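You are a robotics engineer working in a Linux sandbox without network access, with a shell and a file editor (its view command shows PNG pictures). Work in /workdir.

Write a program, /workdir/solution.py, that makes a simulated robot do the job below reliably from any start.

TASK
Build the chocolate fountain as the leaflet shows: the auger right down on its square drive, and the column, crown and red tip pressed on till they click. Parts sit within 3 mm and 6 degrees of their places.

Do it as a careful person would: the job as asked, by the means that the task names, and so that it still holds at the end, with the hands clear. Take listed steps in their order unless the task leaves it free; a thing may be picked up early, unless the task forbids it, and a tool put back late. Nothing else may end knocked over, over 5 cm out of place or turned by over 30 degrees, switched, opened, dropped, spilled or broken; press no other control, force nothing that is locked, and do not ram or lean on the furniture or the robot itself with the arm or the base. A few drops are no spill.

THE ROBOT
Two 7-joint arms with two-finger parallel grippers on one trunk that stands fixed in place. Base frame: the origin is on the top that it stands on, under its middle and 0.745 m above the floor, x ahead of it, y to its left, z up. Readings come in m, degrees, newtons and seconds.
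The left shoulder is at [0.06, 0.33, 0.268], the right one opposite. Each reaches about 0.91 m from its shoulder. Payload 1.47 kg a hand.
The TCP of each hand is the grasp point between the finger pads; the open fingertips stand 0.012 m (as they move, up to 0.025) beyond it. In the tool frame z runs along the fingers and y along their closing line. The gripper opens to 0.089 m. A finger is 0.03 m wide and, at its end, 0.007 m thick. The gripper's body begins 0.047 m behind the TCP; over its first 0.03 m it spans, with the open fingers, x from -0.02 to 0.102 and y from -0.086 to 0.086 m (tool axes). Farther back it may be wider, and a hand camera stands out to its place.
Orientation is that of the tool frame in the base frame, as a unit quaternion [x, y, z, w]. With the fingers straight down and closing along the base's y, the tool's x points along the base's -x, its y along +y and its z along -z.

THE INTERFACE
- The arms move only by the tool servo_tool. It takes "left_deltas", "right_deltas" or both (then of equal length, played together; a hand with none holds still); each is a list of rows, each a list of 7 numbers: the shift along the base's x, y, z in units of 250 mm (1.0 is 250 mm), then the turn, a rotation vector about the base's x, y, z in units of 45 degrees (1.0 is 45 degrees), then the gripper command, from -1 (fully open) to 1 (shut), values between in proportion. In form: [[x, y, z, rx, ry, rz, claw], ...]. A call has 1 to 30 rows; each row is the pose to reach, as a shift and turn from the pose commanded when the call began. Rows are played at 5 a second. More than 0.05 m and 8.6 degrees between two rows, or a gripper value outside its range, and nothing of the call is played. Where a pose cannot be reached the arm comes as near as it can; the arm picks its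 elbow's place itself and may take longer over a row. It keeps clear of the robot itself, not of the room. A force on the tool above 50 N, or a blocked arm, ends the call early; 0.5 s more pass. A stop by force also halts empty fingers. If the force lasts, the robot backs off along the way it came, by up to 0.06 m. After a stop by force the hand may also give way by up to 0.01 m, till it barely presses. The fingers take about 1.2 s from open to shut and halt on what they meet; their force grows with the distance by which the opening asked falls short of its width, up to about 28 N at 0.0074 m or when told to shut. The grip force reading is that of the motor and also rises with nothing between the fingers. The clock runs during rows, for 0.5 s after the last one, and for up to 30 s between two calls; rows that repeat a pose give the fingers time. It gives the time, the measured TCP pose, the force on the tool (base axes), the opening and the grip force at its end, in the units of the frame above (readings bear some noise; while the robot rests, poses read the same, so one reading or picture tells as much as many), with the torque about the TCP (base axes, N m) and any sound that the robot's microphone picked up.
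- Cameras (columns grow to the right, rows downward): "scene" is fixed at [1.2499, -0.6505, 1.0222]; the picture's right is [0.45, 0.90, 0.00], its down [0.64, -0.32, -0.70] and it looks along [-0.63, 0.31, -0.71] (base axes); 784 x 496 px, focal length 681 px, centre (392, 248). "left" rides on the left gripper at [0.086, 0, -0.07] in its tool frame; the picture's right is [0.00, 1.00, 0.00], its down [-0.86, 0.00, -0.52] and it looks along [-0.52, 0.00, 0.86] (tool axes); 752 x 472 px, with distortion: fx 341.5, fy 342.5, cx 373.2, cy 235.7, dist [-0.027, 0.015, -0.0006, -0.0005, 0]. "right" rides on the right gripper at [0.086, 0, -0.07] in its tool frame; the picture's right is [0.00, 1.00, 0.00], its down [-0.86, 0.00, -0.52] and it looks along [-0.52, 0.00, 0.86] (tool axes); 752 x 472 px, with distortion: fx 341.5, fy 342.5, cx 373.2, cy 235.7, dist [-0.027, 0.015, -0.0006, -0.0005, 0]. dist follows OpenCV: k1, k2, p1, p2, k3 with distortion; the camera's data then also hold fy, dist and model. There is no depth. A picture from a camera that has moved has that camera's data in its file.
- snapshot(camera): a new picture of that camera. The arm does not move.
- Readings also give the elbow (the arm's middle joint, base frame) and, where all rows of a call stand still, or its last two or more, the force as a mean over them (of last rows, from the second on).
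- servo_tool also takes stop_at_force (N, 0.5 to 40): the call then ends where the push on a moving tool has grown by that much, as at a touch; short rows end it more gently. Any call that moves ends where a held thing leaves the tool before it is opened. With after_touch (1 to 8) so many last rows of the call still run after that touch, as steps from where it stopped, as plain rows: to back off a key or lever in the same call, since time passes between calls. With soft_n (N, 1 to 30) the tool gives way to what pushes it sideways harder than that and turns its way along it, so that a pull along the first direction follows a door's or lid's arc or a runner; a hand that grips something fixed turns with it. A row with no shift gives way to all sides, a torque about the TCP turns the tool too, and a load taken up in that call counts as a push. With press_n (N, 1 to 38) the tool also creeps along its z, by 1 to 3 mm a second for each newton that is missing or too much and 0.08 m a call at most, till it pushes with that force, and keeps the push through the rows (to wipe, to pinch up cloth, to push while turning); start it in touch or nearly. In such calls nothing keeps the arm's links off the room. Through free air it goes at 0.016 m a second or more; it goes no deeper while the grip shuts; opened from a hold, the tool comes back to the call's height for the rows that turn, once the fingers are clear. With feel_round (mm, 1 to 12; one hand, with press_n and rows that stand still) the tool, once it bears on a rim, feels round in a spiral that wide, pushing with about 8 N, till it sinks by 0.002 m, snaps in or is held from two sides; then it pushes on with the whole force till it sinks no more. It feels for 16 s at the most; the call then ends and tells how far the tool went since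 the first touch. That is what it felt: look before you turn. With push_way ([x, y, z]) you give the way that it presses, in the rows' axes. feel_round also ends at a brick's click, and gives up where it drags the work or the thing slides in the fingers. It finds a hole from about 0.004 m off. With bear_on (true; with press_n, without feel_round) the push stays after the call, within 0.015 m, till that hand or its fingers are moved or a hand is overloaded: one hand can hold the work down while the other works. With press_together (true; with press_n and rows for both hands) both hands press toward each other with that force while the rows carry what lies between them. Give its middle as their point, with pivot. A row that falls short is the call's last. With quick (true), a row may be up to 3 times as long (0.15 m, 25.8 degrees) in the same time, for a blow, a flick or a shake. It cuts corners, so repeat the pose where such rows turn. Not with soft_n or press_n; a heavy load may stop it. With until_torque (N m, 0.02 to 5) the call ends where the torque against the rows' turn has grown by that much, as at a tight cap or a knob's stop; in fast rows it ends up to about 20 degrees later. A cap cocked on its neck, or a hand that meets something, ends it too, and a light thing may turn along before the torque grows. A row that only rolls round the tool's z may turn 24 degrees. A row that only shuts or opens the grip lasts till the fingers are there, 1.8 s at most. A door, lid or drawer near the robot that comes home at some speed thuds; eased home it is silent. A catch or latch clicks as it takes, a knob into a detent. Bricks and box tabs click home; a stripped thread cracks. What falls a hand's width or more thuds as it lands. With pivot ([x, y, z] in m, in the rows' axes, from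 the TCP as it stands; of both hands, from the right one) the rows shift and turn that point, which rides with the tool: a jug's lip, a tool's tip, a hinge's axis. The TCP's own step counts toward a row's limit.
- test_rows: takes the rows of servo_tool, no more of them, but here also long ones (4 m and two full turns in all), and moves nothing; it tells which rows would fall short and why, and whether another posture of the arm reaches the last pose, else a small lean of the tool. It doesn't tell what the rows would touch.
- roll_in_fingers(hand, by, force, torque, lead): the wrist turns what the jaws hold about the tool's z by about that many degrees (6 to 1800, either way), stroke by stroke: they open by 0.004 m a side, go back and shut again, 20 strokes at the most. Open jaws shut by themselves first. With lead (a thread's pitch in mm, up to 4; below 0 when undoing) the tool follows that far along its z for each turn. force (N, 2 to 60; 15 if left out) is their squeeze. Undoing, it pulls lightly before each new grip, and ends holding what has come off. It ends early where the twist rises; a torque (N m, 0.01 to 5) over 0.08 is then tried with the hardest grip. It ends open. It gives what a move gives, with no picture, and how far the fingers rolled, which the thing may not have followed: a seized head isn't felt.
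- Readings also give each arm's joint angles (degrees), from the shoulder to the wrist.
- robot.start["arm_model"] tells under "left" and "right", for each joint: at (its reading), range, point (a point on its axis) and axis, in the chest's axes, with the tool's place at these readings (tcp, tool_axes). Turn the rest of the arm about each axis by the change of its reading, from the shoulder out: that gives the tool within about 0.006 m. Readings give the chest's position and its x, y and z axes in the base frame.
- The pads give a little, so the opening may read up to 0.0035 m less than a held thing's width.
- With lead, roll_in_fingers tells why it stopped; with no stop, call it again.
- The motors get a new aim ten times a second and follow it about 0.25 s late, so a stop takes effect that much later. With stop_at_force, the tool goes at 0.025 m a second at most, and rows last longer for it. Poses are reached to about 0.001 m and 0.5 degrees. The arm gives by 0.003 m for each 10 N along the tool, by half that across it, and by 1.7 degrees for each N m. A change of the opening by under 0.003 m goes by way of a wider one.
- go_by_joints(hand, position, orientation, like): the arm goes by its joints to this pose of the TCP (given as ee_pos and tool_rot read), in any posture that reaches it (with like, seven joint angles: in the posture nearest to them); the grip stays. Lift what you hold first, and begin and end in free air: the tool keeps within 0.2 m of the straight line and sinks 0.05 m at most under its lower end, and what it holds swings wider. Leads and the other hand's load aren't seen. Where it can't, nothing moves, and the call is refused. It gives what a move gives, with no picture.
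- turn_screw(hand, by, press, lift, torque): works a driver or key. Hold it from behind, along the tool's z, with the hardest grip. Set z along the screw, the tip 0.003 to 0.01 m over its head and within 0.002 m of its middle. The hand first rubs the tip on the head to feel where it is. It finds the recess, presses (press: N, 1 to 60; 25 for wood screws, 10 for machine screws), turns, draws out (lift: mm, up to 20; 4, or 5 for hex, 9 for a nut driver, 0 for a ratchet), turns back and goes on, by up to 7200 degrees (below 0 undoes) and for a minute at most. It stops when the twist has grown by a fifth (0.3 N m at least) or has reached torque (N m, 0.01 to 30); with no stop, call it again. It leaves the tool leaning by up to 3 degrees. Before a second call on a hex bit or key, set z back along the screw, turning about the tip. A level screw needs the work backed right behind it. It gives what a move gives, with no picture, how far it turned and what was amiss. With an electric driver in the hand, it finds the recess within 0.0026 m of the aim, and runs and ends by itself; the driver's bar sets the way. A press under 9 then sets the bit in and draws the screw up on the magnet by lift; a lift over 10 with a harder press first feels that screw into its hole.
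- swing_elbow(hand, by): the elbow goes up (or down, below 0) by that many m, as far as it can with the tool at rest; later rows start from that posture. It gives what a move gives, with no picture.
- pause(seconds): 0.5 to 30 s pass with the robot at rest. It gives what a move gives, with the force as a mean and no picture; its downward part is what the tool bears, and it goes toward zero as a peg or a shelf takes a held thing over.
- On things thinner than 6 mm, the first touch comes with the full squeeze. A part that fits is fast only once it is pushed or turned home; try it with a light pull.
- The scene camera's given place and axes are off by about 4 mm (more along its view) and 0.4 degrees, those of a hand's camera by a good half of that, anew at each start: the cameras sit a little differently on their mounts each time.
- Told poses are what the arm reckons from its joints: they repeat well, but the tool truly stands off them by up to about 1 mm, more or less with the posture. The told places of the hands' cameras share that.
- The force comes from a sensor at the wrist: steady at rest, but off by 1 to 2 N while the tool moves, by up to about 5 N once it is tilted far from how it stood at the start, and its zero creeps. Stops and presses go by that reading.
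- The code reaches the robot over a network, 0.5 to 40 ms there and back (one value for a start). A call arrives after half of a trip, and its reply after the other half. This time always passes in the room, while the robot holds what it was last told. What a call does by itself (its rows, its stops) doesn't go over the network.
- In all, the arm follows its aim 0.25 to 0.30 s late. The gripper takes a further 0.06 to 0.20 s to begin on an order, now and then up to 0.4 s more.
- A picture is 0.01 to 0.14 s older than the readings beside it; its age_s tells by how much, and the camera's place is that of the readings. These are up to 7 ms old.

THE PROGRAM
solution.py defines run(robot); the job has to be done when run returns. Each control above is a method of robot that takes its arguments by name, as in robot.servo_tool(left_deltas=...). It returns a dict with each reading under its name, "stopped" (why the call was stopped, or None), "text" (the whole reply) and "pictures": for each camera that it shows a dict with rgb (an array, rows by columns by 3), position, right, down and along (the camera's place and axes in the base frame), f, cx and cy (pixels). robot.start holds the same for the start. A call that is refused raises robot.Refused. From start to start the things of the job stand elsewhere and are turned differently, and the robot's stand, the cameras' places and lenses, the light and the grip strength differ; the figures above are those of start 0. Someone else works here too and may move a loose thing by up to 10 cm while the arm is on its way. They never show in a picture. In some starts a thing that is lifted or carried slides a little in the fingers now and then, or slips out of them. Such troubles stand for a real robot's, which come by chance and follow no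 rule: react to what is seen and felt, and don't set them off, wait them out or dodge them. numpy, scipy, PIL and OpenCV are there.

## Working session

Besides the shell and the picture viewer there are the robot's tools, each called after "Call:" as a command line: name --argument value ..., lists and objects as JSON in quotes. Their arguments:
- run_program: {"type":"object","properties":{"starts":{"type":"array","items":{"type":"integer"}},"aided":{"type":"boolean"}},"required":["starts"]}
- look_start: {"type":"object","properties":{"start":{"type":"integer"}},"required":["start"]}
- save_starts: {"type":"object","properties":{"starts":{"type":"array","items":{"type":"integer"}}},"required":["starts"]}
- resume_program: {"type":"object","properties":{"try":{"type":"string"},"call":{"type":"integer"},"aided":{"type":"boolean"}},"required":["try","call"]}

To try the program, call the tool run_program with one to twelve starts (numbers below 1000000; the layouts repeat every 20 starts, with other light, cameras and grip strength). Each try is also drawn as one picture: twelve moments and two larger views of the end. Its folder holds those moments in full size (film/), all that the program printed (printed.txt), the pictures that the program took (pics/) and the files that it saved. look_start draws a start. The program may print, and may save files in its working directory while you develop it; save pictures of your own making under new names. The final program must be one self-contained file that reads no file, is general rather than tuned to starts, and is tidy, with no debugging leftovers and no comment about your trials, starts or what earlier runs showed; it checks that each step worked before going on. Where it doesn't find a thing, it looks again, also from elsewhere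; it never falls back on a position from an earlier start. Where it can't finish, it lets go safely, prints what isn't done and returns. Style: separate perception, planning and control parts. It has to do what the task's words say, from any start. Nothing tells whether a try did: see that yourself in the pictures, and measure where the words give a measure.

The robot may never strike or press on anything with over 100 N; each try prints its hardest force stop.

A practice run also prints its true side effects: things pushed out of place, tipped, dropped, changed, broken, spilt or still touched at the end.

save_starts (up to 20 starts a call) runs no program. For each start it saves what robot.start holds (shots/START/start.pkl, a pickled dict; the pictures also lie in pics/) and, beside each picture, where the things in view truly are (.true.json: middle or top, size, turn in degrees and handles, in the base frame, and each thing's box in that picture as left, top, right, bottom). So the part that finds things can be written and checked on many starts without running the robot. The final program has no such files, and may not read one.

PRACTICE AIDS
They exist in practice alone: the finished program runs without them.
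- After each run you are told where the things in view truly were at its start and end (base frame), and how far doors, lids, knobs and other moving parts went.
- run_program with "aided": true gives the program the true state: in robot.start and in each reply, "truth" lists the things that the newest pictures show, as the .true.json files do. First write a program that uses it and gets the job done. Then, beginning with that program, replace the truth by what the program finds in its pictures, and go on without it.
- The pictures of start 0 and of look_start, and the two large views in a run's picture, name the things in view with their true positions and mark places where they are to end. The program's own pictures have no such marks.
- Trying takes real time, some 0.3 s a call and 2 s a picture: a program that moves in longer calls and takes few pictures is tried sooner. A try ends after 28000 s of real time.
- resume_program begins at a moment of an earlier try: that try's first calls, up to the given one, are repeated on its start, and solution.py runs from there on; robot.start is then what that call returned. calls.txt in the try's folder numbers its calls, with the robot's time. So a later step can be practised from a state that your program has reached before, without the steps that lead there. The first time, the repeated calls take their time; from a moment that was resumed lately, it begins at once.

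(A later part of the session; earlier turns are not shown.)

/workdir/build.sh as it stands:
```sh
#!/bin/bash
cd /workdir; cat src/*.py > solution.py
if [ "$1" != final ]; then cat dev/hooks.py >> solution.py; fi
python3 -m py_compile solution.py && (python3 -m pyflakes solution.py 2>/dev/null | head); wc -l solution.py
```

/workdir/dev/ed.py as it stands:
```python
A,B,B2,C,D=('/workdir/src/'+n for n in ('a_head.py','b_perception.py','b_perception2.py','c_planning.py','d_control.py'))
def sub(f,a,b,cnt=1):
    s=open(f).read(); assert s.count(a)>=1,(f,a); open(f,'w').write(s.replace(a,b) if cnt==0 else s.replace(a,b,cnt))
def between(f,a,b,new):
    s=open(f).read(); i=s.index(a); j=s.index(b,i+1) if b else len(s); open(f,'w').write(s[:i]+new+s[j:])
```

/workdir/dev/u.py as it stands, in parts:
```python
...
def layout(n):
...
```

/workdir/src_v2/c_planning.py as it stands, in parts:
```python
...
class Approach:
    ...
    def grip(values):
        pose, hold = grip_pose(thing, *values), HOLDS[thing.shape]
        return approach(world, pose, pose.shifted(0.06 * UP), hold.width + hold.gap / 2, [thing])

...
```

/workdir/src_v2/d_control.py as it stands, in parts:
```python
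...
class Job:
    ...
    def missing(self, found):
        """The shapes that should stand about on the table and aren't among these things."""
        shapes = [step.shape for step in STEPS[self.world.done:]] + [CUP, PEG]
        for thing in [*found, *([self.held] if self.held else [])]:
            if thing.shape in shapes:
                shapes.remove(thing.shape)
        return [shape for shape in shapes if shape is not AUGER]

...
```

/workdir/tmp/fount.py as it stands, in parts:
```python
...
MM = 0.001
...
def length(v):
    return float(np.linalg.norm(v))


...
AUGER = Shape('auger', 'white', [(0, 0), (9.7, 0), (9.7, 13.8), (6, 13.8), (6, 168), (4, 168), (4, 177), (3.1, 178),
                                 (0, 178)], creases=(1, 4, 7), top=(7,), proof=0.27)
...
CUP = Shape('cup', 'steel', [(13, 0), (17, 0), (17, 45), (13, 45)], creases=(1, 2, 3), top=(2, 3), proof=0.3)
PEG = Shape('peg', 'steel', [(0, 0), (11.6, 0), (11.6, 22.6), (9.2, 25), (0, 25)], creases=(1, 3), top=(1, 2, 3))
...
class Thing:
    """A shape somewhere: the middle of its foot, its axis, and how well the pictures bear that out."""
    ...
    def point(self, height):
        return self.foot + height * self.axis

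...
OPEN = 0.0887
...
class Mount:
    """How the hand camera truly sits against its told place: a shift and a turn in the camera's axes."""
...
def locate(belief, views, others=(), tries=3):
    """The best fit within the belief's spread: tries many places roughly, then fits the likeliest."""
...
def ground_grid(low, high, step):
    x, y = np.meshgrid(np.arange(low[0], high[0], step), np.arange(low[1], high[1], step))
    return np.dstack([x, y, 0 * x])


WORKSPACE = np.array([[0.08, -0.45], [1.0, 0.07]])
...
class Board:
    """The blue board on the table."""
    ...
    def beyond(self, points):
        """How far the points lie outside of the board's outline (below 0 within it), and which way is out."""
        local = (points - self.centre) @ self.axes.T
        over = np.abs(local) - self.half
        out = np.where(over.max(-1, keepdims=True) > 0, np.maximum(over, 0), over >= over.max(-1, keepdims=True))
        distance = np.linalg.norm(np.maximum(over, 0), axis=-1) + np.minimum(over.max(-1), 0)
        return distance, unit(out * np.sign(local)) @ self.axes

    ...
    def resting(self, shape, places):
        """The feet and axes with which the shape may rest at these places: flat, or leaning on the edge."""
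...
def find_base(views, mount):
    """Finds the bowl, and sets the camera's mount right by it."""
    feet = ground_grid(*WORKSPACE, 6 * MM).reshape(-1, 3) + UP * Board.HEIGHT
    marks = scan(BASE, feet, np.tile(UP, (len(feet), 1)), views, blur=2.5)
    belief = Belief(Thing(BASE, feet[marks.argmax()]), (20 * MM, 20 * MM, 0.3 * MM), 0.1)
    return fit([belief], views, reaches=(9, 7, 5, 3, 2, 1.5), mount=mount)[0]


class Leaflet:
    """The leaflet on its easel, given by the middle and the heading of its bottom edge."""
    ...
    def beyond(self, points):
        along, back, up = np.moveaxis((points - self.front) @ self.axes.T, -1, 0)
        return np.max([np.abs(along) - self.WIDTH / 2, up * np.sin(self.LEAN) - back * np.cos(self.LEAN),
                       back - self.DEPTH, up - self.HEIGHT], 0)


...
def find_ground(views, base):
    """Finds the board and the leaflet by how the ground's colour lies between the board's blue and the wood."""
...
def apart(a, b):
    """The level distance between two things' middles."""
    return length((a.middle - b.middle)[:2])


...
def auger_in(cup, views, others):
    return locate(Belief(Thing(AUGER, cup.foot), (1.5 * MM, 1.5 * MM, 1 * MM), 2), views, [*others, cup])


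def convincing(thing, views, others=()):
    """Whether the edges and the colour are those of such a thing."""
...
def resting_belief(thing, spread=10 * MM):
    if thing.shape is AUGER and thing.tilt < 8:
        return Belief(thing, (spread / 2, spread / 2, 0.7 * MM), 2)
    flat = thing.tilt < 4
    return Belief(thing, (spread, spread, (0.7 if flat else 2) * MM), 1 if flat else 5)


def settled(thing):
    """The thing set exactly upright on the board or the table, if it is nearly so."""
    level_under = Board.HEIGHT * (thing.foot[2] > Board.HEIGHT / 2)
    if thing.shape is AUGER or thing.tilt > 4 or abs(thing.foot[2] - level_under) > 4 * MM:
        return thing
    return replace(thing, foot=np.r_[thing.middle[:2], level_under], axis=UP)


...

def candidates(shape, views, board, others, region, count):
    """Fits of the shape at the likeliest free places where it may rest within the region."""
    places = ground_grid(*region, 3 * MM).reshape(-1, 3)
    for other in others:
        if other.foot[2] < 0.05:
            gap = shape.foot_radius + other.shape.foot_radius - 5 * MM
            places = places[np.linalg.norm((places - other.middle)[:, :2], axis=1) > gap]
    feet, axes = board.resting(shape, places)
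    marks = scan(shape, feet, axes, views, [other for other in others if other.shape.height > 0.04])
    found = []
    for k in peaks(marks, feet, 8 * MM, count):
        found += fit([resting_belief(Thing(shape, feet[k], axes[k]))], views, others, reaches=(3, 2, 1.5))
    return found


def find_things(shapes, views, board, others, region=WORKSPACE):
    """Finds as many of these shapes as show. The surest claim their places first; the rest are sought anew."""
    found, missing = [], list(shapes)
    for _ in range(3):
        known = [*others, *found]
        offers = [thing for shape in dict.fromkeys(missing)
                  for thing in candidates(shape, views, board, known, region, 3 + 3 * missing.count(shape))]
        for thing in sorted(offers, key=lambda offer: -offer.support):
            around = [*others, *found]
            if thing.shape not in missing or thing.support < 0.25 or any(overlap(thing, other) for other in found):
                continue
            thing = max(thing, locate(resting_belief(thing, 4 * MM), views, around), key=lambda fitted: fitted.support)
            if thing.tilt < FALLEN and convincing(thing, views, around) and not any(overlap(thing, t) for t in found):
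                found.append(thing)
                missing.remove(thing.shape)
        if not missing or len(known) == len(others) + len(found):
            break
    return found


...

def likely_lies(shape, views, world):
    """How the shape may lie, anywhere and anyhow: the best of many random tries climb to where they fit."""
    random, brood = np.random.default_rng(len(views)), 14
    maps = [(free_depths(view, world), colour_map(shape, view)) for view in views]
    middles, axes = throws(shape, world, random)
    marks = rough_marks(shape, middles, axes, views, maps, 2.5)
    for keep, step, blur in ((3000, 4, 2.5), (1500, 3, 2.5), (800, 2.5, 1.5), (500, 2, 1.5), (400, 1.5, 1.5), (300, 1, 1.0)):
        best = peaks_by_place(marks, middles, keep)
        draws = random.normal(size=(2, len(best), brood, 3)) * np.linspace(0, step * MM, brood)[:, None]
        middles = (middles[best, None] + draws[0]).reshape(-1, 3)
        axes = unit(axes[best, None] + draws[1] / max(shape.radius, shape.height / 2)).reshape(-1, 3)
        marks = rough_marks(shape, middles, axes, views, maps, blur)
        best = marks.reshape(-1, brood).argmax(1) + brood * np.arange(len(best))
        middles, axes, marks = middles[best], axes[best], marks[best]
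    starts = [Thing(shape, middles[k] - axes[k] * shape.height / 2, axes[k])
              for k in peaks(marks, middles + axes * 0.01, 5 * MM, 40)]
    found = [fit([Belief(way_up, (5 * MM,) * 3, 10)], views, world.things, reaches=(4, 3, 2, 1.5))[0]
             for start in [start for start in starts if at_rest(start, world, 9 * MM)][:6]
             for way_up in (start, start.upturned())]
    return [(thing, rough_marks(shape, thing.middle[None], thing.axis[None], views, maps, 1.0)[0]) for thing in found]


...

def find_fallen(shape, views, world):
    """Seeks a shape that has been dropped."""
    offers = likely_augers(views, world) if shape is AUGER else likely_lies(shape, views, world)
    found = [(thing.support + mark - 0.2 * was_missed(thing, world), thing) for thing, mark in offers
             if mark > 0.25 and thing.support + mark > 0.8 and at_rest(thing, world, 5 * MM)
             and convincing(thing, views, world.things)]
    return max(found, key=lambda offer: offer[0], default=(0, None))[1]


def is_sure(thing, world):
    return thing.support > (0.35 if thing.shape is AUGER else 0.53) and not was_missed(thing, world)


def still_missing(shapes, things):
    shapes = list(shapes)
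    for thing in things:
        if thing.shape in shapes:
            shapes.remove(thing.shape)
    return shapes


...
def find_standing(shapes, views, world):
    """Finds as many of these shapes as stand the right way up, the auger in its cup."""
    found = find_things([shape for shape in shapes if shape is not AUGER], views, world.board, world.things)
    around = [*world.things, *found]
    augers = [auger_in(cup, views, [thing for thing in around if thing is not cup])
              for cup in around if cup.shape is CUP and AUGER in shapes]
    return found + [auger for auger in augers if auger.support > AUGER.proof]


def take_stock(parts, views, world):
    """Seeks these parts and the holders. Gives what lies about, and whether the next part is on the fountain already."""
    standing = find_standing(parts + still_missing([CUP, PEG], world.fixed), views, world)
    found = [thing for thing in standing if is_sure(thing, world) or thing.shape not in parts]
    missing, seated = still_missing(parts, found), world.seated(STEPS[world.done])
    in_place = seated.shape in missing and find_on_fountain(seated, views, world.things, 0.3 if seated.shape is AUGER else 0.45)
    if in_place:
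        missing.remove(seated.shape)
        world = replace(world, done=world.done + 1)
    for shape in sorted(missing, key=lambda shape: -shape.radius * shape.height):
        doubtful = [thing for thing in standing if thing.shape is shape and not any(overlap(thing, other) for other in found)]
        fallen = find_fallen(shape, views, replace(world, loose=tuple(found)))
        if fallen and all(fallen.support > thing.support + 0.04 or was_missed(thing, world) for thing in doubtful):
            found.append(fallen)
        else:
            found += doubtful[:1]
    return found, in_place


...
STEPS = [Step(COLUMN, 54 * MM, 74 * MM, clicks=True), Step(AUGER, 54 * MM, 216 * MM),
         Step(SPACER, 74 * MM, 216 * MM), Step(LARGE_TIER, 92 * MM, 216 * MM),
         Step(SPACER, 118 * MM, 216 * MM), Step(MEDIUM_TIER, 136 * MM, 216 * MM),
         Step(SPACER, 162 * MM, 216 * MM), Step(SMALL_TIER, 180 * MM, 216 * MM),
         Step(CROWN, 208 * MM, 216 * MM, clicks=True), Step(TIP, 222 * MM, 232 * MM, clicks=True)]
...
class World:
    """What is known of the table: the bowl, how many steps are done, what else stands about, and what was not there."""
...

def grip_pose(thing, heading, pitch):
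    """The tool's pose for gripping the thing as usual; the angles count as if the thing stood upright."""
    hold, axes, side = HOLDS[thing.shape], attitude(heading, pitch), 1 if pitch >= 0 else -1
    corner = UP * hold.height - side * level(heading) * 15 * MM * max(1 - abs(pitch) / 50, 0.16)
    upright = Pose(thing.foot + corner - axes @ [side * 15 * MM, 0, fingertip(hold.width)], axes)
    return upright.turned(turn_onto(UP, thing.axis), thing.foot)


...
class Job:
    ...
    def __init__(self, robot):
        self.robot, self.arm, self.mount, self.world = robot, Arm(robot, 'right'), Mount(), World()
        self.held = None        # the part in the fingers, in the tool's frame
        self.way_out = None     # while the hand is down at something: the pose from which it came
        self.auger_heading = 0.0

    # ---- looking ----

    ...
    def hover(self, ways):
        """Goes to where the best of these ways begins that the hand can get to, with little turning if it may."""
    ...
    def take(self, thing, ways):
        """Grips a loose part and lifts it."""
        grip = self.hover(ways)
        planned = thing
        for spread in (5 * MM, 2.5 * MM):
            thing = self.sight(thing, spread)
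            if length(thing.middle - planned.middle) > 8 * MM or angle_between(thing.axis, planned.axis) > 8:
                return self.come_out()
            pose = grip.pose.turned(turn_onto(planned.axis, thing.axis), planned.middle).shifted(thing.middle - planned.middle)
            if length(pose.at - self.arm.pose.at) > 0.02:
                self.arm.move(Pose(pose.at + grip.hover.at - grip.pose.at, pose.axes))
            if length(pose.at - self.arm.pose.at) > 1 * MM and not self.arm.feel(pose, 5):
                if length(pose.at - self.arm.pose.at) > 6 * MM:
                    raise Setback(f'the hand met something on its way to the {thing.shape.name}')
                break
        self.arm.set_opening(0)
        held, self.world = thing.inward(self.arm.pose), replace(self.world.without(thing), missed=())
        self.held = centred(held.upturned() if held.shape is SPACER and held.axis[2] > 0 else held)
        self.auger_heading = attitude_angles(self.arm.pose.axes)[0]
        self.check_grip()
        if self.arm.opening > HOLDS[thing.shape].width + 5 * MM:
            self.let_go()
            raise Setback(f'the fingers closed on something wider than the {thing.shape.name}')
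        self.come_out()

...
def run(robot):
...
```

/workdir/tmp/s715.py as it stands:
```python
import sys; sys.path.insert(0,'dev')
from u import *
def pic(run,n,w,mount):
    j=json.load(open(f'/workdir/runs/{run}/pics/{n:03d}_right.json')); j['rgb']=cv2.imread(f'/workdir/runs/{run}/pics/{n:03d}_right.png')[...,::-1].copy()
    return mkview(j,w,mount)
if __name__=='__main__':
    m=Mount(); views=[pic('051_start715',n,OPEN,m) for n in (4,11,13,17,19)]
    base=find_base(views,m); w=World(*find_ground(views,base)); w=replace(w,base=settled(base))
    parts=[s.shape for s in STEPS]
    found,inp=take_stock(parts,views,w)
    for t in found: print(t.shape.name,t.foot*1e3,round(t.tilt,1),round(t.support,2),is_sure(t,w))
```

```bash
cd /workdir; python3 - <<'E'
import sys; sys.path.insert(0,'dev')
from ed import *
sub(B2,'''def candidates(shape, views, board, others, region, count):
    """Fits of the shape at the likeliest free places where it may rest within the region."""
    places = ground_grid(*region, 3 * MM).reshape(-1, 3)
''','''def candidates(shape, views, world, others, count):
    """Fits of the shape at the likeliest free places where it may rest."""
    places = ground_grid(*WORKSPACE, 3 * MM).reshape(-1, 3)
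    places = places[world.leaflet.beyond(places) > shape.foot_radius - 15 * MM]
''')
sub(B2,"feet, axes = board.resting(shape, places)","feet, axes = world.board.resting(shape, places)")
sub(B2,"def find_things(shapes, views, board, others, region=WORKSPACE):","def find_things(shapes, views, world):")
sub(B2,"    found, missing = [], list(shapes)\n","    found, missing, others = [], list(shapes), world.things\n")
sub(B2,"candidates(shape, views, board, known, region, 3 + 3 * missing.count(shape))","candidates(shape, views, world, known, 3 + 3 * missing.count(shape))")
sub(B2,"views, world.board, world.things)\n    around","views, world)\n    around")
sub(B2,'''def find_fallen(shape, views, world):''','''def cup_round(auger, views, others):
    """The cup round the lower end of an auger that was found standing by itself, or None."""
    lower_end = min(auger.foot, auger.point(AUGER.height), key=lambda end: end[2])
    cup = locate(resting_belief(Thing(CUP, np.r_[lower_end[:2], Board.HEIGHT])), views, others)
    return cup if abs(auger.axis[2]) > 0.95 and convincing(cup, views, others) else None


def find_fallen(shape, views, world):''')
sub(B2,'''        if fallen and all(fallen.support''','''        around = [*world.things, *found]
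        cup = fallen and shape is AUGER and still_missing([CUP], around) and cup_round(fallen, views, around)
        if cup:
            found += [cup, auger_in(cup, views, around)]
        elif fallen and all(fallen.support''')
E
cat > tmp/s715c.py <<'E'
from s715 import *
m=Mount(); views=[pic('051_start715',n,OPEN,m) for n in (4,11,13,17,19)]
base=find_base(views,m); w=World(*find_ground(views,base)); w=replace(w,base=settled(base))
print(w.leaflet.front)
parts=[s.shape for s in STEPS]
for ww in (w,replace(w,leaflet=Leaflet((9,9),0))):
    t0=time.time(); found,inp=take_stock(parts,views,ww); print(time.time()-t0)
    for t in found: print(t.shape.name,t.foot*1e3,round(t.tilt,1),round(t.support,2),is_sure(t,w))
E
python3 tmp/s715c.py
```

```text
[0.54 0.01 0.  ]
15.390006065368652
crown [ 693.29 -257.74    9.07] 0.5 0.85 True
spacer [ 398.29 -329.09    9.5 ] 0.4 0.8 True
spacer [824.76 -99.52   8.74] 0.5 0.77 True
column [ 297.03 -218.91    9.52] 0.0 0.75 True
spacer [ 220.37 -263.31    5.87] 18.1 0.79 True
medium tier [667.44 -80.75   9.26] 0.2 0.71 True
large tier [ 431.24 -100.99    9.41] 0.2 0.68 True
red tip [ 557.31 -106.89    9.63] 0.1 0.64 True
peg [ 341.21 -306.25    9.68] 0.5 0.58 True
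small tier [ 230.8  -127.94    9.5 ] 17.5 0.65 True
cup [770.89 -86.76   9.83] 0.3 0.48 False
auger [771.67 -85.63   9.54] 0.6 0.55 True
33.99074840545654
crown [ 693.29 -257.74    9.07] 0.5 0.85 True
spacer [ 398.29 -329.09    9.5 ] 0.4 0.8 True
spacer [824.76 -99.52   8.74] 0.5 0.77 True
column [ 297.03 -218.91    9.52] 0.0 0.75 True
spacer [ 220.37 -263.31    5.87] 18.1 0.79 True
medium tier [667.44 -80.75   9.26] 0.2 0.71 True
large tier [ 431.24 -100.99    9.41] 0.2 0.68 True
red tip [ 557.31 -106.89    9.63] 0.1 0.64 True
peg [ 341.21 -306.25    9.68] 0.5 0.58 True
small tier [ 230.8  -127.94    9.5 ] 17.5 0.65 True
cup [770.9  -86.77   9.9 ] 0.2 0.47 False
auger [771.67 -85.6    9.52] 0.6 0.55 True
```

```bash
cd /workdir; python3 - <<'E'
import sys; sys.path.insert(0,'dev')
from ed import *
sub(C,'''def grip_pose(thing, heading, pitch):''','''def untried_first(ways, tried):
    """The ways, of which those count for less that are much like a pose that was tried before."""
    def repeats(pose):
        return sum(length(pose.at - other.at) < 8 * MM and length(pose.axes - other.axes) < 0.3 for other in tried)

    return [replace(way, merit=way.merit - 0.4 * repeats(way.pose)) for way in ways]


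def grip_pose(thing, heading, pitch):''')
sub(D,'''        self.auger_heading = 0.0

''','''        self.tried = []         # the poses at which the hand has reached for a part
        self.auger_heading = 0.0

''')
sub(D,'''        grip = self.hover(ways)
        planned = thing
''','''        grip, planned = self.hover(untried_first(ways, self.tried)), thing
        self.tried.append(grip.pose)
''')
E
cat > tmp/reg.py <<'E'
import sys,os,re
os.environ['OMP_NUM_THREADS']='1'; os.environ['OPENBLAS_NUM_THREADS']='1'
from s715 import *
cv2.setNumThreads(1)
from multiprocessing import Pool
def one(run):
    n=int(run.split('start')[1]); T=layout(n%20)
    nums=sorted(int(os.path.basename(f)[:3]) for f in glob.glob(f'runs/{run}/pics/*_right.png'))[1:6]
    m=Mount(); views=[pic(run,k,OPEN,m) for k in nums]
    base=find_base(views,m); w=World(*find_ground(views,base)); w=replace(w,base=settled(base))
    found=find_standing([s.shape for s in STEPS]+[CUP,PEG],views,w); out=[]
    for t in [*T.loose,*T.fixed]:
        c=[f for f in found if f.shape is t.shape and apart(f,t)<0.012]
        if not c: out.append('MISSING '+t.shape.name)
        elif t.shape in (CUP,PEG): out.append('%s %.2f'%(t.shape.name,c[0].support))
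        elif not is_sure(c[0],w): out.append('unsure %s %.2f'%(t.shape.name,c[0].support))
    for f in found:
        if not any(f.shape is t.shape and apart(f,t)<0.012 for t in [*T.loose,*T.fixed]): out.append('EXTRA %s %s %.2f'%(f.shape.name,f.foot*1e3,f.support))
    return run+' '+'; '.join(out)
runs=sorted(os.path.basename(d) for p in ('051','038','033','031','021') for d in glob.glob(f'runs/{p}_start*'))
with Pool(2) as p:
    for r in p.imap(one,runs): print(r,flush=True)
E
ls shots | tr '\n' ' '; timeout 560 python3 tmp/reg.py
```

```text
0 1 10 11 12 13 14 15 16 17 18 19 2 3 4 5 6 7 8 9 021_start300 cup 0.45; peg 0.52
021_start301 cup 0.46; peg 0.49
021_start302 cup 0.48; peg 0.61
021_start303 cup 0.52; peg 0.53
021_start304 cup 0.54; peg 0.50
021_start305 cup 0.50; peg 0.63
021_start306 cup 0.49; peg 0.54
021_start307 cup 0.47; peg 0.59
021_start308 cup 0.45; peg 0.56
021_start309 cup 0.53; peg 0.52
031_start3181 cup 0.53; peg 0.62
031_start3187 cup 0.52; peg 0.58
031_start3193 cup 0.48; peg 0.48
031_start400 cup 0.46; peg 0.57
031_start410 cup 0.47; peg 0.51
031_start411 cup 0.45; peg 0.48
031_start412 cup 0.48; peg 0.60
031_start413 cup 0.47; peg 0.44
031_start414 cup 0.44; peg 0.58
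031_start415 cup 0.51; peg 0.62
031_start416 cup 0.52; peg 0.59
031_start417 cup 0.54; peg 0.55
033_start522 cup 0.51; peg 0.59
033_start523 cup 0.51; peg 0.51
033_start524 cup 0.52; peg 0.56
033_start525 cup 0.54; peg 0.62
033_start526 cup 0.50; peg 0.53
033_start527 cup 0.51; peg 0.58
033_start528 cup 0.53; peg 0.62
033_start529 cup 0.52; peg 0.56
033_start538 cup 0.50; peg 0.60
033_start539 cup 0.55; peg 0.57
038_start601 cup 0.53; peg 0.56
038_start605 cup 0.55; peg 0.58
038_start607 cup 0.51; peg 0.59
038_start608 cup 0.50; peg 0.57
038_start609 cup 0.51; peg 0.57
038_start610 cup 0.45; peg 0.53
038_start611 cup 0.51; peg 0.53
038_start612 cup 0.50; peg 0.58
038_start613 cup 0.49; peg 0.47
038_start617 cup 0.57; peg 0.65
051_start700 cup 0.54; peg 0.54
051_start701 cup 0.50; peg 0.49
051_start702 cup 0.48; peg 0.52
051_start703 cup 0.49; peg 0.52
051_start704 cup 0.56; peg 0.57
051_start706 cup 0.50; peg 0.48
051_start714 cup 0.52; peg 0.61
051_start715 cup 0.48; peg 0.58
051_start716 cup 0.51; peg 0.60
051_start718 cup 0.50; peg 0.60
```

```bash
cd /workdir; ./build.sh; cp -r src src_v12
```

```text
2291 solution.py
```

Call:
run_program --starts '[735,719,725,727,728,729,730,731,732,733,737,738]'

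```text
start 735: the program ran to its end; ended at 384 s after 216 calls; force stops 0; side effects: none; picture: runs/053_start735/film.png
truly, at the start (base frame, m): white auger middle [0.77, -0.085, 0.099], turned 0.0 degrees; brown spacer middle [0.216, -0.262, 0.015], turned -4.0 degrees; large fountain tier middle [0.43, -0.1, 0.023], turned 0.0 degrees; brown spacer middle [0.397, -0.328, 0.019], turned 73.0 degrees; medium fountain tier middle [0.666, -0.08, 0.023], turned -133.0 degrees; brown spacer middle [0.823, -0.099, 0.019], turned -115.0 degrees; small fountain tier middle [0.226, -0.127, 0.022], turned -141.0 degrees; fountain column middle [0.296, -0.218, 0.091], turned -81.0 degrees; copper crown middle [0.692, -0.257, 0.019], turned 45.0 degrees; red auger tip middle [0.556, -0.106, 0.02], turned -154.0 degrees; chocolate fountain leaflet middle [0.532, 0.105, 0.133], turned 2.0 degrees; chocolate fountain base middle [0.54, -0.255, 0.052], turned 0.0 degrees; blue party board middle [0.54, -0.195, 0.028], turned 0.0 degrees
truly, at the end (base frame, m): white auger middle [0.54, -0.255, 0.153], turned 0.0 degrees; large fountain tier middle [0.54, -0.255, 0.115], turned 45.0 degrees; brown spacer middle [0.54, -0.255, 0.137], turned 59.0 degrees; medium fountain tier middle [0.54, -0.255, 0.159], turned -160.0 degrees; brown spacer middle [0.54, -0.255, 0.181], turned -146.0 degrees; small fountain tier middle [0.54, -0.255, 0.203], turned -112.0 degrees; fountain column middle [0.54, -0.255, 0.145], turned -84.0 degrees; copper crown middle [0.54, -0.255, 0.227], turned 45.0 degrees; red auger tip middle [0.54, -0.255, 0.242], turned -151.0 degrees; chocolate fountain base middle [0.54, -0.255, 0.052], turned 0.0 degrees
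The fountain is built.
t 384.1 wall 1034 looks 44

start 719: the program ran to its end; ended at 459 s after 264 calls; force stops 0; side effects: none; picture: runs/053_start719/film.png
truly, at the start (base frame, m): white auger middle [0.82, -0.085, 0.099], turned 0.0 degrees; brown spacer middle [0.335, -0.157, 0.019], turned 88.0 degrees; large fountain tier middle [0.48, -0.1, 0.023], turned 0.0 degrees; brown spacer middle [0.308, -0.285, 0.019], turned 25.0 degrees; medium fountain tier middle [0.718, -0.081, 0.023], turned -82.0 degrees; brown spacer middle [0.756, -0.219, 0.019], turned -85.0 degrees; small fountain tier middle [0.253, -0.048, 0.018], turned -52.0 degrees; fountain column middle [0.415, -0.278, 0.091], turned -135.0 degrees; copper crown middle [0.764, -0.361, 0.016], turned -18.0 degrees; red auger tip middle [0.71, -0.174, 0.02], turned 20.0 degrees; chocolate fountain leaflet middle [0.617, 0.146, 0.133], turned 11.0 degrees; chocolate fountain base middle [0.59, -0.255, 0.052], turned 0.0 degrees; blue party board middle [0.59, -0.195, 0.028], turned 0.0 degrees
truly, at the end (base frame, m): white auger middle [0.59, -0.255, 0.153], turned 92.0 degrees; brown spacer middle [0.59, -0.255, 0.137], turned 104.0 degrees; large fountain tier middle [0.591, -0.255, 0.115], turned -15.0 degrees; brown spacer middle [0.59, -0.255, 0.093], turned -4.0 degrees; medium fountain tier middle [0.591, -0.255, 0.159], turned -82.0 degrees; brown spacer middle [0.59, -0.255, 0.181], turned -115.0 degrees; small fountain tier middle [0.591, -0.255, 0.203], turned 17.0 degrees; fountain column middle [0.59, -0.255, 0.145], turned -134.0 degrees; copper crown middle [0.59, -0.255, 0.227], turned -16.0 degrees; red auger tip middle [0.59, -0.255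, 0.242], turned 22.0 degrees; chocolate fountain base middle [0.59, -0.255, 0.052], turned 0.0 degrees
The fountain is built.
t 458.5 wall 1098 looks 48

start 725: the program ran to its end; ended at 455 s after 269 calls; force stops 0; side effects: none; picture: runs/053_start725/film.png
truly, at the start (base frame, m): white auger middle [0.82, -0.085, 0.099], turned 0.0 degrees; brown spacer middle [0.587, -0.047, 0.019], turned 122.0 degrees; large fountain tier middle [0.48, -0.1, 0.023], turned 0.0 degrees; brown spacer middle [0.361, -0.37, 0.014], turned 88.0 degrees; medium fountain tier middle [0.68, -0.095, 0.023], turned 0.0 degrees; brown spacer middle [0.885, -0.137, 0.019], turned -64.0 degrees; small fountain tier middle [0.303, -0.139, 0.023], turned 68.0 degrees; fountain column middle [0.346, -0.261, 0.091], turned -73.0 degrees; copper crown middle [0.737, -0.37, 0.014], turned -121.0 degrees; red auger tip middle [0.769, -0.241, 0.02], turned -129.0 degrees; chocolate fountain leaflet middle [0.607, 0.103, 0.133], turned 0.0 degrees; chocolate fountain base middle [0.59, -0.255, 0.052], turned 0.0 degrees; blue party board middle [0.59, -0.195, 0.028], turned 0.0 degrees
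truly, at the end (base frame, m): white auger middle [0.59, -0.255, 0.153], turned 86.0 degrees; brown spacer middle [0.59, -0.254, 0.181], turned 78.0 degrees; large fountain tier middle [0.591, -0.255, 0.115], turned -15.0 degrees; medium fountain tier middle [0.591, -0.255, 0.159], turned -15.0 degrees; brown spacer middle [0.59, -0.255, 0.137], turned 177.0 degrees; small fountain tier middle [0.59, -0.255, 0.203], turned 68.0 degrees; fountain column middle [0.59, -0.255, 0.145], turned -73.0 degrees; copper crown middle [0.59, -0.255, 0.227], turned -105.0 degrees; red auger tip middle [0.59, -0.255, 0.243], turned -128.0 degrees; chocolate fountain base middle [0.59, -0.255, 0.052], turned 0.0 degrees
The fountain is built.
t 455.1 wall 1087 looks 47

start 727: the program ran to its end; ended at 449 s after 246 calls; force stops 0; side effects: none; picture: runs/053_start727/film.png
truly, at the start (base frame, m): white auger middle [0.72, -0.085, 0.099], turned 0.0 degrees; brown spacer middle [0.357, -0.289, 0.019], turned 175.0 degrees; large fountain tier middle [0.38, -0.1, 0.023], turned 0.0 degrees; brown spacer middle [0.152, -0.122, 0.009], turned 85.0 degrees; medium fountain tier middle [0.781, -0.291, 0.023], turned -108.0 degrees; brown spacer middle [0.81, -0.163, 0.016], turned -92.0 degrees; small fountain tier middle [0.252, -0.125, 0.023], turned 174.0 degrees; fountain column middle [0.311, -0.235, 0.091], turned -174.0 degrees; copper crown middle [0.645, -0.305, 0.019], turned 0.0 degrees; red auger tip middle [0.678, -0.13, 0.02], turned 45.0 degrees; chocolate fountain leaflet middle [0.511, 0.141, 0.133], turned 4.0 degrees; chocolate fountain base middle [0.49, -0.255, 0.052], turned 0.0 degrees; blue party board middle [0.49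, -0.195, 0.028], turned 0.0 degrees
truly, at the end (base frame, m): white auger middle [0.49, -0.255, 0.153], turned 0.0 degrees; brown spacer middle [0.49, -0.256, 0.181], turned 176.0 degrees; large fountain tier middle [0.49, -0.254, 0.115], turned 0.0 degrees; medium fountain tier middle [0.491, -0.255, 0.159], turned -107.0 degrees; brown spacer middle [0.49, -0.254, 0.093], turned -165.0 degrees; small fountain tier middle [0.49, -0.254, 0.203], turned 159.0 degrees; fountain column middle [0.49, -0.255, 0.145], turned -174.0 degrees; copper crown middle [0.49, -0.255, 0.227], turned 0.0 degrees; red auger tip middle [0.49, -0.255, 0.242], turned 43.0 degrees; chocolate fountain base middle [0.49, -0.255, 0.052], turned 0.0 degrees; chocolate fountain leaflet middle [0.511, 0.141, 0.133], turned 4.0 degrees; blue party board middle [0.49, -0.195, 0.028], turned 0.0 degrees
The fountain is built.
t 448.9 wall 1093 looks 49

start 728: the program ran to its end; ended at 386 s after 215 calls; force stops 0; side effects: none; picture: runs/053_start728/film.png
truly, at the start (base frame, m): white auger middle [0.72, -0.085, 0.099], turned 0.0 degrees; brown spacer middle [0.22, -0.234, 0.019], turned 33.0 degrees; large fountain tier middle [0.38, -0.1, 0.023], turned 0.0 degrees; brown spacer middle [0.324, -0.37, 0.014], turned -34.0 degrees; medium fountain tier middle [0.587, -0.065, 0.023], turned 175.0 degrees; brown spacer middle [0.766, -0.153, 0.019], turned -49.0 degrees; small fountain tier middle [0.18, -0.024, 0.019], turned -23.0 degrees; fountain column middle [0.205, -0.31, 0.091], turned 165.0 degrees; copper crown middle [0.648, -0.346, 0.019], turned 121.0 degrees; red auger tip middle [0.671, -0.145, 0.02], turned -119.0 degrees; chocolate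 fountain leaflet middle [0.576, 0.107, 0.133], turned 2.0 degrees; chocolate fountain base middle [0.49, -0.255, 0.052], turned 0.0 degrees; blue party board middle [0.49, -0.195, 0.028], turned 0.0 degrees
truly, at the end (base frame, m): white auger middle [0.49, -0.255, 0.153], turned -2.0 degrees; large fountain tier middle [0.49, -0.256, 0.115], turned 46.0 degrees; medium fountain tier middle [0.49, -0.255, 0.159], turned 131.0 degrees; brown spacer middle [0.491, -0.255, 0.181], turned -52.0 degrees; small fountain tier middle [0.49, -0.255, 0.203], turned -38.0 degrees; fountain column middle [0.49, -0.255, 0.145], turned 167.0 degrees; copper crown middle [0.49, -0.255, 0.227], turned 120.0 degrees; red auger tip middle [0.49, -0.256, 0.242], turned -118.0 degrees; chocolate fountain base middle [0.49, -0.255, 0.052], turned 0.0 degrees; blue party board middle [0.49, -0.195, 0.028], turned 0.0 degrees
The fountain is built.
t 386.3 wall 1058 looks 44

start 729: the program ran to its end; ended at 591 s after 333 calls; force stops 0; side effects: none; picture: runs/053_start729/film.png
truly, at the start (base frame, m): white auger middle [0.82, -0.085, 0.099], turned 0.0 degrees; brown spacer middle [0.294, -0.165, 0.019], turned -81.0 degrees; large fountain tier middle [0.48, -0.1, 0.023], turned 0.0 degrees; brown spacer middle [0.452, -0.318, 0.019], turned -65.0 degrees; medium fountain tier middle [0.68, -0.095, 0.023], turned 0.0 degrees; brown spacer middle [0.862, -0.21, 0.019], turned 28.0 degrees; small fountain tier middle [0.313, -0.025, 0.02], turned -111.0 degrees; fountain column middle [0.388, -0.332, 0.091], turned -40.0 degrees; copper crown middle [0.774, -0.278, 0.019], turned -18.0 degrees; red auger tip middle [0.706, -0.209, 0.02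], turned -75.0 degrees; chocolate fountain base middle [0.59, -0.255, 0.052], turned 0.0 degrees; blue party board middle [0.59, -0.195, 0.028], turned 0.0 degrees
truly, at the end (base frame, m): white auger middle [0.59, -0.255, 0.153], turned 91.0 degrees; brown spacer middle [0.59, -0.255, 0.137], turned -128.0 degrees; large fountain tier middle [0.591, -0.255, 0.115], turned -3.0 degrees; brown spacer middle [0.59, -0.256, 0.181], turned -67.0 degrees; medium fountain tier middle [0.59, -0.254, 0.159], turned -15.0 degrees; brown spacer middle [0.59, -0.255, 0.093], turned -92.0 degrees; small fountain tier middle [0.59, -0.254, 0.203], turned -73.0 degrees; fountain column middle [0.59, -0.255, 0.145], turned -40.0 degrees; copper crown middle [0.59, -0.255, 0.227], turned -18.0 degrees; red auger tip middle [0.59, -0.255, 0.242], turned -164.0 degrees; chocolate fountain base middle [0.59, -0.255, 0.052], turned 0.0 degrees
Looking again: the spacer is not in the fingers.
Looking again: the small tier is not in the fingers.
The fountain is built.
t 590.5 wall 1281 looks 64

start 730: the program ran to its end; ended at 370 s after 217 calls; force stops 0; side effects: none; picture: runs/053_start730/film.png
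truly, at the start (base frame, m): white auger middle [0.72, -0.085, 0.099], turned 0.0 degrees; brown spacer middle [0.162, -0.241, 0.014], turned 72.0 degrees; large fountain tier middle [0.38, -0.1, 0.023], turned 0.0 degrees; brown spacer middle [0.154, -0.057, 0.009], turned 113.0 degrees; medium fountain tier middle [0.58, -0.095, 0.023], turned 0.0 degrees; brown spacer middle [0.778, -0.136, 0.019], turned 113.0 degrees; small fountain tier middle [0.256, -0.14, 0.023], turned 86.0 degrees; fountain column middle [0.225, -0.274, 0.091], turned 135.0 degrees; copper crown middle [0.645, -0.263, 0.019], turned 112.0 degrees; red auger tip middle [0.674, -0.168, 0.02], turned 65.0 degrees; chocolate fountain base middle [0.49, -0.255, 0.052], turned 0.0 degrees; chocolate fountain leaflet middle [0.509, 0.146, 0.133], turned -9.0 degrees; blue party board middle [0.49, -0.195, 0.028], turned 0.0 degrees
truly, at the end (base frame, m): white auger middle [0.49, -0.255, 0.153], turned -2.0 degrees; brown spacer middle [0.49, -0.256, 0.181], turned 27.0 degrees; large fountain tier middle [0.49, -0.254, 0.115], turned 0.0 degrees; medium fountain tier middle [0.491, -0.255, 0.159], turned 1.0 degrees; brown spacer middle [0.49, -0.255, 0.137], turned 97.0 degrees; small fountain tier middle [0.49, -0.255, 0.203], turned 59.0 degrees; fountain column middle [0.49, -0.255, 0.145], turned 136.0 degrees; copper crown middle [0.49, -0.255, 0.227], turned 112.0 degrees; red auger tip middle [0.49, -0.255, 0.243], turned 67.0 degrees; chocolate fountain base middle [0.49, -0.255, 0.052], turned 0.0 degrees; chocolate fountain leaflet middle [0.509, 0.146, 0.133], turned -9.0 degrees; blue party board middle [0.49, -0.195, 0.028], turned 0.0 degrees
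The fountain is built.
t 369.6 wall 954 looks 44

start 731: the program ran to its end; ended at 358 s after 200 calls; force stops 0; side effects: none; picture: runs/053_start731/film.png
truly, at the start (base frame, m): white auger middle [0.72, -0.085, 0.099], turned 0.0 degrees; brown spacer middle [0.289, -0.369, 0.014], turned -4.0 degrees; large fountain tier middle [0.296, -0.119, 0.023], turned 85.0 degrees; brown spacer middle [0.486, -0.056, 0.019], turned 122.0 degrees; medium fountain tier middle [0.58, -0.095, 0.023], turned 0.0 degrees; brown spacer middle [0.684, -0.205, 0.019], turned 122.0 degrees; small fountain tier middle [0.163, -0.137, 0.02], turned -43.0 degrees; fountain column middle [0.33, -0.302, 0.091], turned -151.0 degrees; copper crown middle [0.676, -0.358, 0.016], turned 137.0 degrees; red auger tip middle [0.628, -0.168, 0.02], turned -20.0 degrees; chocolate fountain leaflet middle [0.59, 0.134, 0.133], turned -13.0 degrees; chocolate fountain base middle [0.49, -0.255, 0.052], turned 0.0 degrees; blue party board middle [0.49, -0.195, 0.028], turned 0.0 degrees
truly, at the end (base frame, m): white auger middle [0.49, -0.255, 0.153], turned -4.0 degrees; large fountain tier middle [0.49, -0.256, 0.115], turned 86.0 degrees; brown spacer middle [0.49, -0.255, 0.093], turned 108.0 degrees; medium fountain tier middle [0.491, -0.255, 0.159], turned 0.0 degrees; brown spacer middle [0.491, -0.255, 0.181], turned 122.0 degrees; small fountain tier middle [0.49, -0.256, 0.203], turned -28.0 degrees; fountain column middle [0.49, -0.255, 0.145], turned -151.0 degrees; copper crown middle [0.49, -0.255, 0.227], turned 135.0 degrees; red auger tip middle [0.49, -0.255, 0.242], turned -18.0 degrees; chocolate fountain base middle [0.49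, -0.255, 0.052], turned 0.0 degrees; blue party board middle [0.49, -0.195, 0.028], turned 0.0 degrees
The fountain is built.
t 358.3 wall 939 looks 44

start 732: the program ran to its end; ended at 418 s after 229 calls; force stops 0; side effects: none; picture: runs/053_start732/film.png
truly, at the start (base frame, m): white auger middle [0.72, -0.085, 0.099], turned 0.0 degrees; brown spacer middle [0.168, -0.126, 0.015], turned -175.0 degrees; large fountain tier middle [0.306, -0.203, 0.023], turned 173.0 degrees; brown spacer middle [0.206, -0.359, 0.016], turned 126.0 degrees; medium fountain tier middle [0.561, -0.09, 0.023], turned 16.0 degrees; brown spacer middle [0.792, -0.029, 0.015], turned -119.0 degrees; small fountain tier middle [0.283, -0.063, 0.023], turned -72.0 degrees; fountain column middle [0.436, -0.381, 0.081], turned -132.0 degrees; copper crown middle [0.653, -0.259, 0.019], turned 125.0 degrees; red auger tip middle [0.699, -0.153, 0.02], turned 7.0 degrees; chocolate fountain leaflet middle [0.487, 0.105, 0.133], turned -1.0 degrees; chocolate fountain base middle [0.49, -0.255, 0.052], turned 0.0 degrees; blue party board middle [0.49, -0.195, 0.028], turned 0.0 degrees
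truly, at the end (base frame, m): white auger middle [0.49, -0.255, 0.153], turned -3.0 degrees; large fountain tier middle [0.49, -0.256, 0.115], turned 173.0 degrees; medium fountain tier middle [0.49, -0.255, 0.159], turned -14.0 degrees; brown spacer middle [0.49, -0.255, 0.181], turned -106.0 degrees; small fountain tier middle [0.491, -0.255, 0.203], turned -118.0 degrees; fountain column middle [0.49, -0.255, 0.145], turned -133.0 degrees; copper crown middle [0.49, -0.255, 0.227], turned 125.0 degrees; red auger tip middle [0.49, -0.255, 0.243], turned 5.0 degrees; chocolate fountain base middle [0.49, -0.255, 0.052], turned 0.0 degrees; chocolate fountain leaflet middle [0.487, 0.105, 0.133], turned -1.0 degrees; blue party board middle [0.49, -0.195, 0.028], turned 0.0 degrees
Looking again: the column is not in the fingers.
The fountain is built.
t 417.8 wall 1006 looks 51

start 733: the program ran to its end; ended at 458 s after 260 calls; force stops 0; side effects: none; picture: runs/053_start733/film.png
truly, at the start (base frame, m): white auger middle [0.82, -0.085, 0.099], turned 0.0 degrees; brown spacer middle [0.587, -0.075, 0.019], turned -35.0 degrees; large fountain tier middle [0.48, -0.1, 0.023], turned 0.0 degrees; brown spacer middle [0.329, -0.15, 0.019], turned 21.0 degrees; medium fountain tier middle [0.707, -0.075, 0.023], turned -3.0 degrees; brown spacer middle [0.838, -0.153, 0.019], turned 176.0 degrees; small fountain tier middle [0.244, -0.092, 0.017], turned -103.0 degrees; fountain column middle [0.418, -0.3, 0.091], turned -98.0 degrees; copper crown middle [0.775, -0.292, 0.019], turned -55.0 degrees; red auger tip middle [0.732, -0.195, 0.02], turned -41.0 degrees; chocolate fountain base middle [0.59, -0.255, 0.052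], turned 0.0 degrees; blue party board middle [0.59, -0.195, 0.028], turned 0.0 degrees; chocolate fountain leaflet middle [0.625, 0.146, 0.133], turned 13.0 degrees
truly, at the end (base frame, m): white auger middle [0.59, -0.255, 0.153], turned 89.0 degrees; brown spacer middle [0.59, -0.254, 0.181], turned -65.0 degrees; large fountain tier middle [0.59, -0.255, 0.115], turned -16.0 degrees; brown spacer middle [0.59, -0.255, 0.093], turned 21.0 degrees; medium fountain tier middle [0.59, -0.255, 0.159], turned -2.0 degrees; brown spacer middle [0.59, -0.256, 0.137], turned 71.0 degrees; small fountain tier middle [0.59, -0.254, 0.203], turned -57.0 degrees; fountain column middle [0.59, -0.255, 0.145], turned -98.0 degrees; copper crown middle [0.59, -0.255, 0.227], turned -56.0 degrees; red auger tip middle [0.59, -0.255, 0.242], turned -41.0 degrees; chocolate fountain base middle [0.59, -0.255, 0.052], turned 0.0 degrees
The fountain is built.
t 458.5 wall 1164 looks 47

start 737: the program ran to its end; ended at 527 s after 288 calls; force stops 0; side effects: none; picture: runs/053_start737/film.png
truly, at the start (base frame, m): white auger middle [0.82, -0.085, 0.099], turned 0.0 degrees; brown spacer middle [0.268, -0.274, 0.015], turned 89.0 degrees; large fountain tier middle [0.48, -0.1, 0.023], turned 0.0 degrees; brown spacer middle [0.29, -0.152, 0.019], turned -126.0 degrees; medium fountain tier middle [0.712, -0.101, 0.023], turned -90.0 degrees; brown spacer middle [0.845, 0.001, 0.009], turned -91.0 degrees; small fountain tier middle [0.306, -0.01, 0.018], turned 25.0 degrees; fountain column middle [0.43, -0.281, 0.091], turned -144.0 degrees; copper crown middle [0.774, -0.275, 0.019], turned -45.0 degrees; red auger tip middle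 [0.724, -0.19, 0.02], turned -114.0 degrees; chocolate fountain leaflet middle [0.583, 0.09, 0.133], turned 0.0 degrees; chocolate fountain base middle [0.59, -0.255, 0.052], turned 0.0 degrees; blue party board middle [0.59, -0.195, 0.028], turned 0.0 degrees
truly, at the end (base frame, m): white auger middle [0.59, -0.255, 0.153], turned 91.0 degrees; brown spacer middle [0.59, -0.254, 0.137], turned 134.0 degrees; large fountain tier middle [0.591, -0.255, 0.115], turned -30.0 degrees; brown spacer middle [0.59, -0.255, 0.093], turned -156.0 degrees; medium fountain tier middle [0.591, -0.255, 0.159], turned -105.0 degrees; brown spacer middle [0.591, -0.255, 0.181], turned -79.0 degrees; small fountain tier middle [0.591, -0.255, 0.203], turned 25.0 degrees; fountain column middle [0.59, -0.255, 0.145], turned -150.0 degrees; copper crown middle [0.59, -0.255, 0.227], turned -46.0 degrees; red auger tip middle [0.59, -0.255, 0.242], turned -70.0 degrees; chocolate fountain base middle [0.59, -0.255, 0.052], turned 0.0 degrees
Looking again: the column is not in the fingers.
The fountain is built.
t 526.6 wall 1199 looks 55

start 738: the program ran to its end; ended at 377 s after 228 calls; force stops 0; side effects: none; picture: runs/053_start738/film.png
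truly, at the start (base frame, m): white auger middle [0.77, -0.085, 0.099], turned 0.0 degrees; brown spacer middle [0.357, -0.26, 0.019], turned -6.0 degrees; large fountain tier middle [0.43, -0.1, 0.023], turned 0.0 degrees; brown spacer middle [0.272, -0.052, 0.019], turned 27.0 degrees; medium fountain tier middle [0.63, -0.095, 0.023], turned 0.0 degrees; brown spacer middle [0.781, -0.169, 0.019], turned -108.0 degrees; small fountain tier middle [0.291, -0.15, 0.023], turned 99.0 degrees; fountain column middle [0.245, -0.319, 0.091], turned -18.0 degrees; copper crown middle [0.695, -0.305, 0.019], turned 0.0 degrees; red auger tip middle [0.692, -0.218, 0.02], turned -6.0 degrees; chocolate fountain base middle [0.54, -0.255, 0.052], turned 0.0 degrees; chocolate fountain leaflet middle [0.639, 0.117, 0.133], turned 6.0 degrees; blue party board middle [0.54, -0.195, 0.028], turned 0.0 degrees
truly, at the end (base frame, m): white auger middle [0.541, -0.255, 0.153], turned 0.0 degrees; brown spacer middle [0.54, -0.255, 0.137], turned -6.0 degrees; large fountain tier middle [0.541, -0.255, 0.115], turned 60.0 degrees; brown spacer middle [0.54, -0.255, 0.093], turned 73.0 degrees; medium fountain tier middle [0.541, -0.255, 0.159], turned -15.0 degrees; brown spacer middle [0.54, -0.255, 0.181], turned -108.0 degrees; small fountain tier middle [0.54, -0.255, 0.203], turned 101.0 degrees; fountain column middle [0.54, -0.255, 0.145], turned -17.0 degrees; copper crown middle [0.54, -0.255, 0.227], turned 0.0 degrees; red auger tip middle [0.541, -0.255, 0.242], turned -5.0 degrees; chocolate fountain base middle [0.54, -0.255, 0.052], turned 0.0 degrees
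The fountain is built.
t 377.3 wall 1034 looks 44
```

```bash
cd /workdir; for d in runs/053_*; do echo "$d snaps $(grep -o 'snap\b' $d/log.txt | wc -l) pops $(grep -c 'HEARD.*pop' $d/log.txt) thuds $(grep -c 'HEARD.*thud' $d/log.txt) loose $(grep -c 'set_opening<go_home' $d/log.txt) travelstops $(grep 'follow<' $d/log.txt | grep -c 'stopped') minslack $(grep HOVER $d/log.txt | awk '{print $NF}' | sort -n | head -1)"; done; grep -h -B4 "SETBACK" runs/053_*/log.txt | cut -c1-215 | grep -v "LOOK\|locate"
```

```text
runs/053_start719 snaps 3 pops 0 thuds 0 loose 0 travelstops 0 minslack 0.2
runs/053_start725 snaps 3 pops 0 thuds 0 loose 0 travelstops 0 minslack 1.5
runs/053_start727 snaps 3 pops 0 thuds 0 loose 0 travelstops 0 minslack 0.4
runs/053_start728 snaps 3 pops 0 thuds 0 loose 0 travelstops 0 minslack 0.2
runs/053_start729 snaps 3 pops 0 thuds 1 loose 0 travelstops 1 minslack 3.4
runs/053_start730 snaps 3 pops 0 thuds 0 loose 0 travelstops 0 minslack 3.6
runs/053_start731 snaps 3 pops 0 thuds 0 loose 0 travelstops 0 minslack 3.6
runs/053_start732 snaps 3 pops 0 thuds 0 loose 1 travelstops 0 minslack 0.8
runs/053_start733 snaps 3 pops 0 thuds 0 loose 0 travelstops 0 minslack 3.6
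runs/053_start735 snaps 3 pops 0 thuds 0 loose 0 travelstops 0 minslack 2.3
runs/053_start737 snaps 3 pops 0 thuds 0 loose 0 travelstops 0 minslack -2.0
runs/053_start738 snaps 3 pops 0 thuds 0 loose 0 travelstops 0 minslack 1.3
297.5 #157 set_opening<take [ 299.9 -161.9   41.2] [-150.6   42.1    0.3] F [-1.5 -0.6 -0.9] w41.1 q    
299.6 #158 move<come_out<take [ 300.  -162.1  102.3] [-150.5   41.8    0.3] F [-1.7 -0.3 -0.9] w0.0 q   foot[ 293.8 -165.8   71.1] stopped in row 5 (right hand): the held thing left the tool; the comma 
301.1 #159 move<come_out<take [ 300.  -162.1  102.3] [-150.5   41.8    0.3] F [-1.8 -0.2 -0.9] w0.0 q   foot[ 293.8 -165.8   71.1]  
302.6 #160 set_opening<check_grip<come_out [ 300.  -162.1  102.2] [-150.5   41.8    0.3] F [-1.7 -0.5 -1.1] w51.7 q    
302.6 #160 SETBACK the spacer is not in the fingers
--
444.2 #239 move<come_out<take [316.4 -24.  110.8] [116.   30.6   7.1] F [-1.  -0.8 -2.3] w41.5 q   foot[313.1 -27.7  66.8]  
447.6 #240 follow<travel<hover [ 536.7 -218.7  298.7] [106.9  39.6   1.6] F [-0.9 -1.4 -2.7] w0.0 q [-7, 11, 3, 96, 35, 89, 63]  foot[ 534.2 -214.1  254.8] stopped in row 14 (right hand): the held thing left the too
449.1 #241 follow<travel<hover [ 535.3 -214.8  300.1] [107.3  39.5   1.6] F [-0.9 -0.9 -1.7] w0.0 q [-7, 11, 3, 97, 35, 89, 63]  foot[ 532.8 -210.2  256.2]  
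450.8 #242 set_opening<check_grip<follow [ 535.3 -214.8  300. ] [107.4  39.5   1.4] F [-0.8 -1.  -1.7] w52.0 q [-7, 11, 3, 97, 35, 89, 63]   
450.8 #242 SETBACK the small tier is not in the fingers
--
 56.7 #23 set_opening<take [ 436.1 -384.1  165.1] [105.1  10.1   0.1] F [0.  0.2 0.2] w29.6 q    
 58.2 #24 move<come_out<take [ 436.  -384.1  225.4] [105.1  10.    0.1] F [ 0.5 -0.1 -0.9] w14.0 q   foot[ 435.2 -382.9   60.3]  
 59.6 #25 set_opening<check_grip<come_out [ 436.  -384.1  225.2] [105.1  10.1   0.1] F [ 0.1 -0.1 -0.8] w39.6 q    
 59.6 #25 SETBACK the column is not in the fingers
--
 90.2 #38 set_opening<take [ 431.7 -279.1  174.7] [-120.1   10.2    0.2] F [ 0.  -0.2  0.1] w30.0 q    
 91.7 #39 move<come_out<take [ 431.3 -278.9  235. ] [-120.    10.1    0.3] F [ 0.1 -0.2 -0.2] w0.0 q   foot[ 431.3 -280.4   70.3]  
 93.5 #40 set_opening<check_grip<come_out [ 431.3 -278.9  234.9] [-120.1   10.2    0.3] F [-0.1 -0.1  0.1] w39.9 q    
 93.5 #40 SETBACK the column is not in the fingers
```

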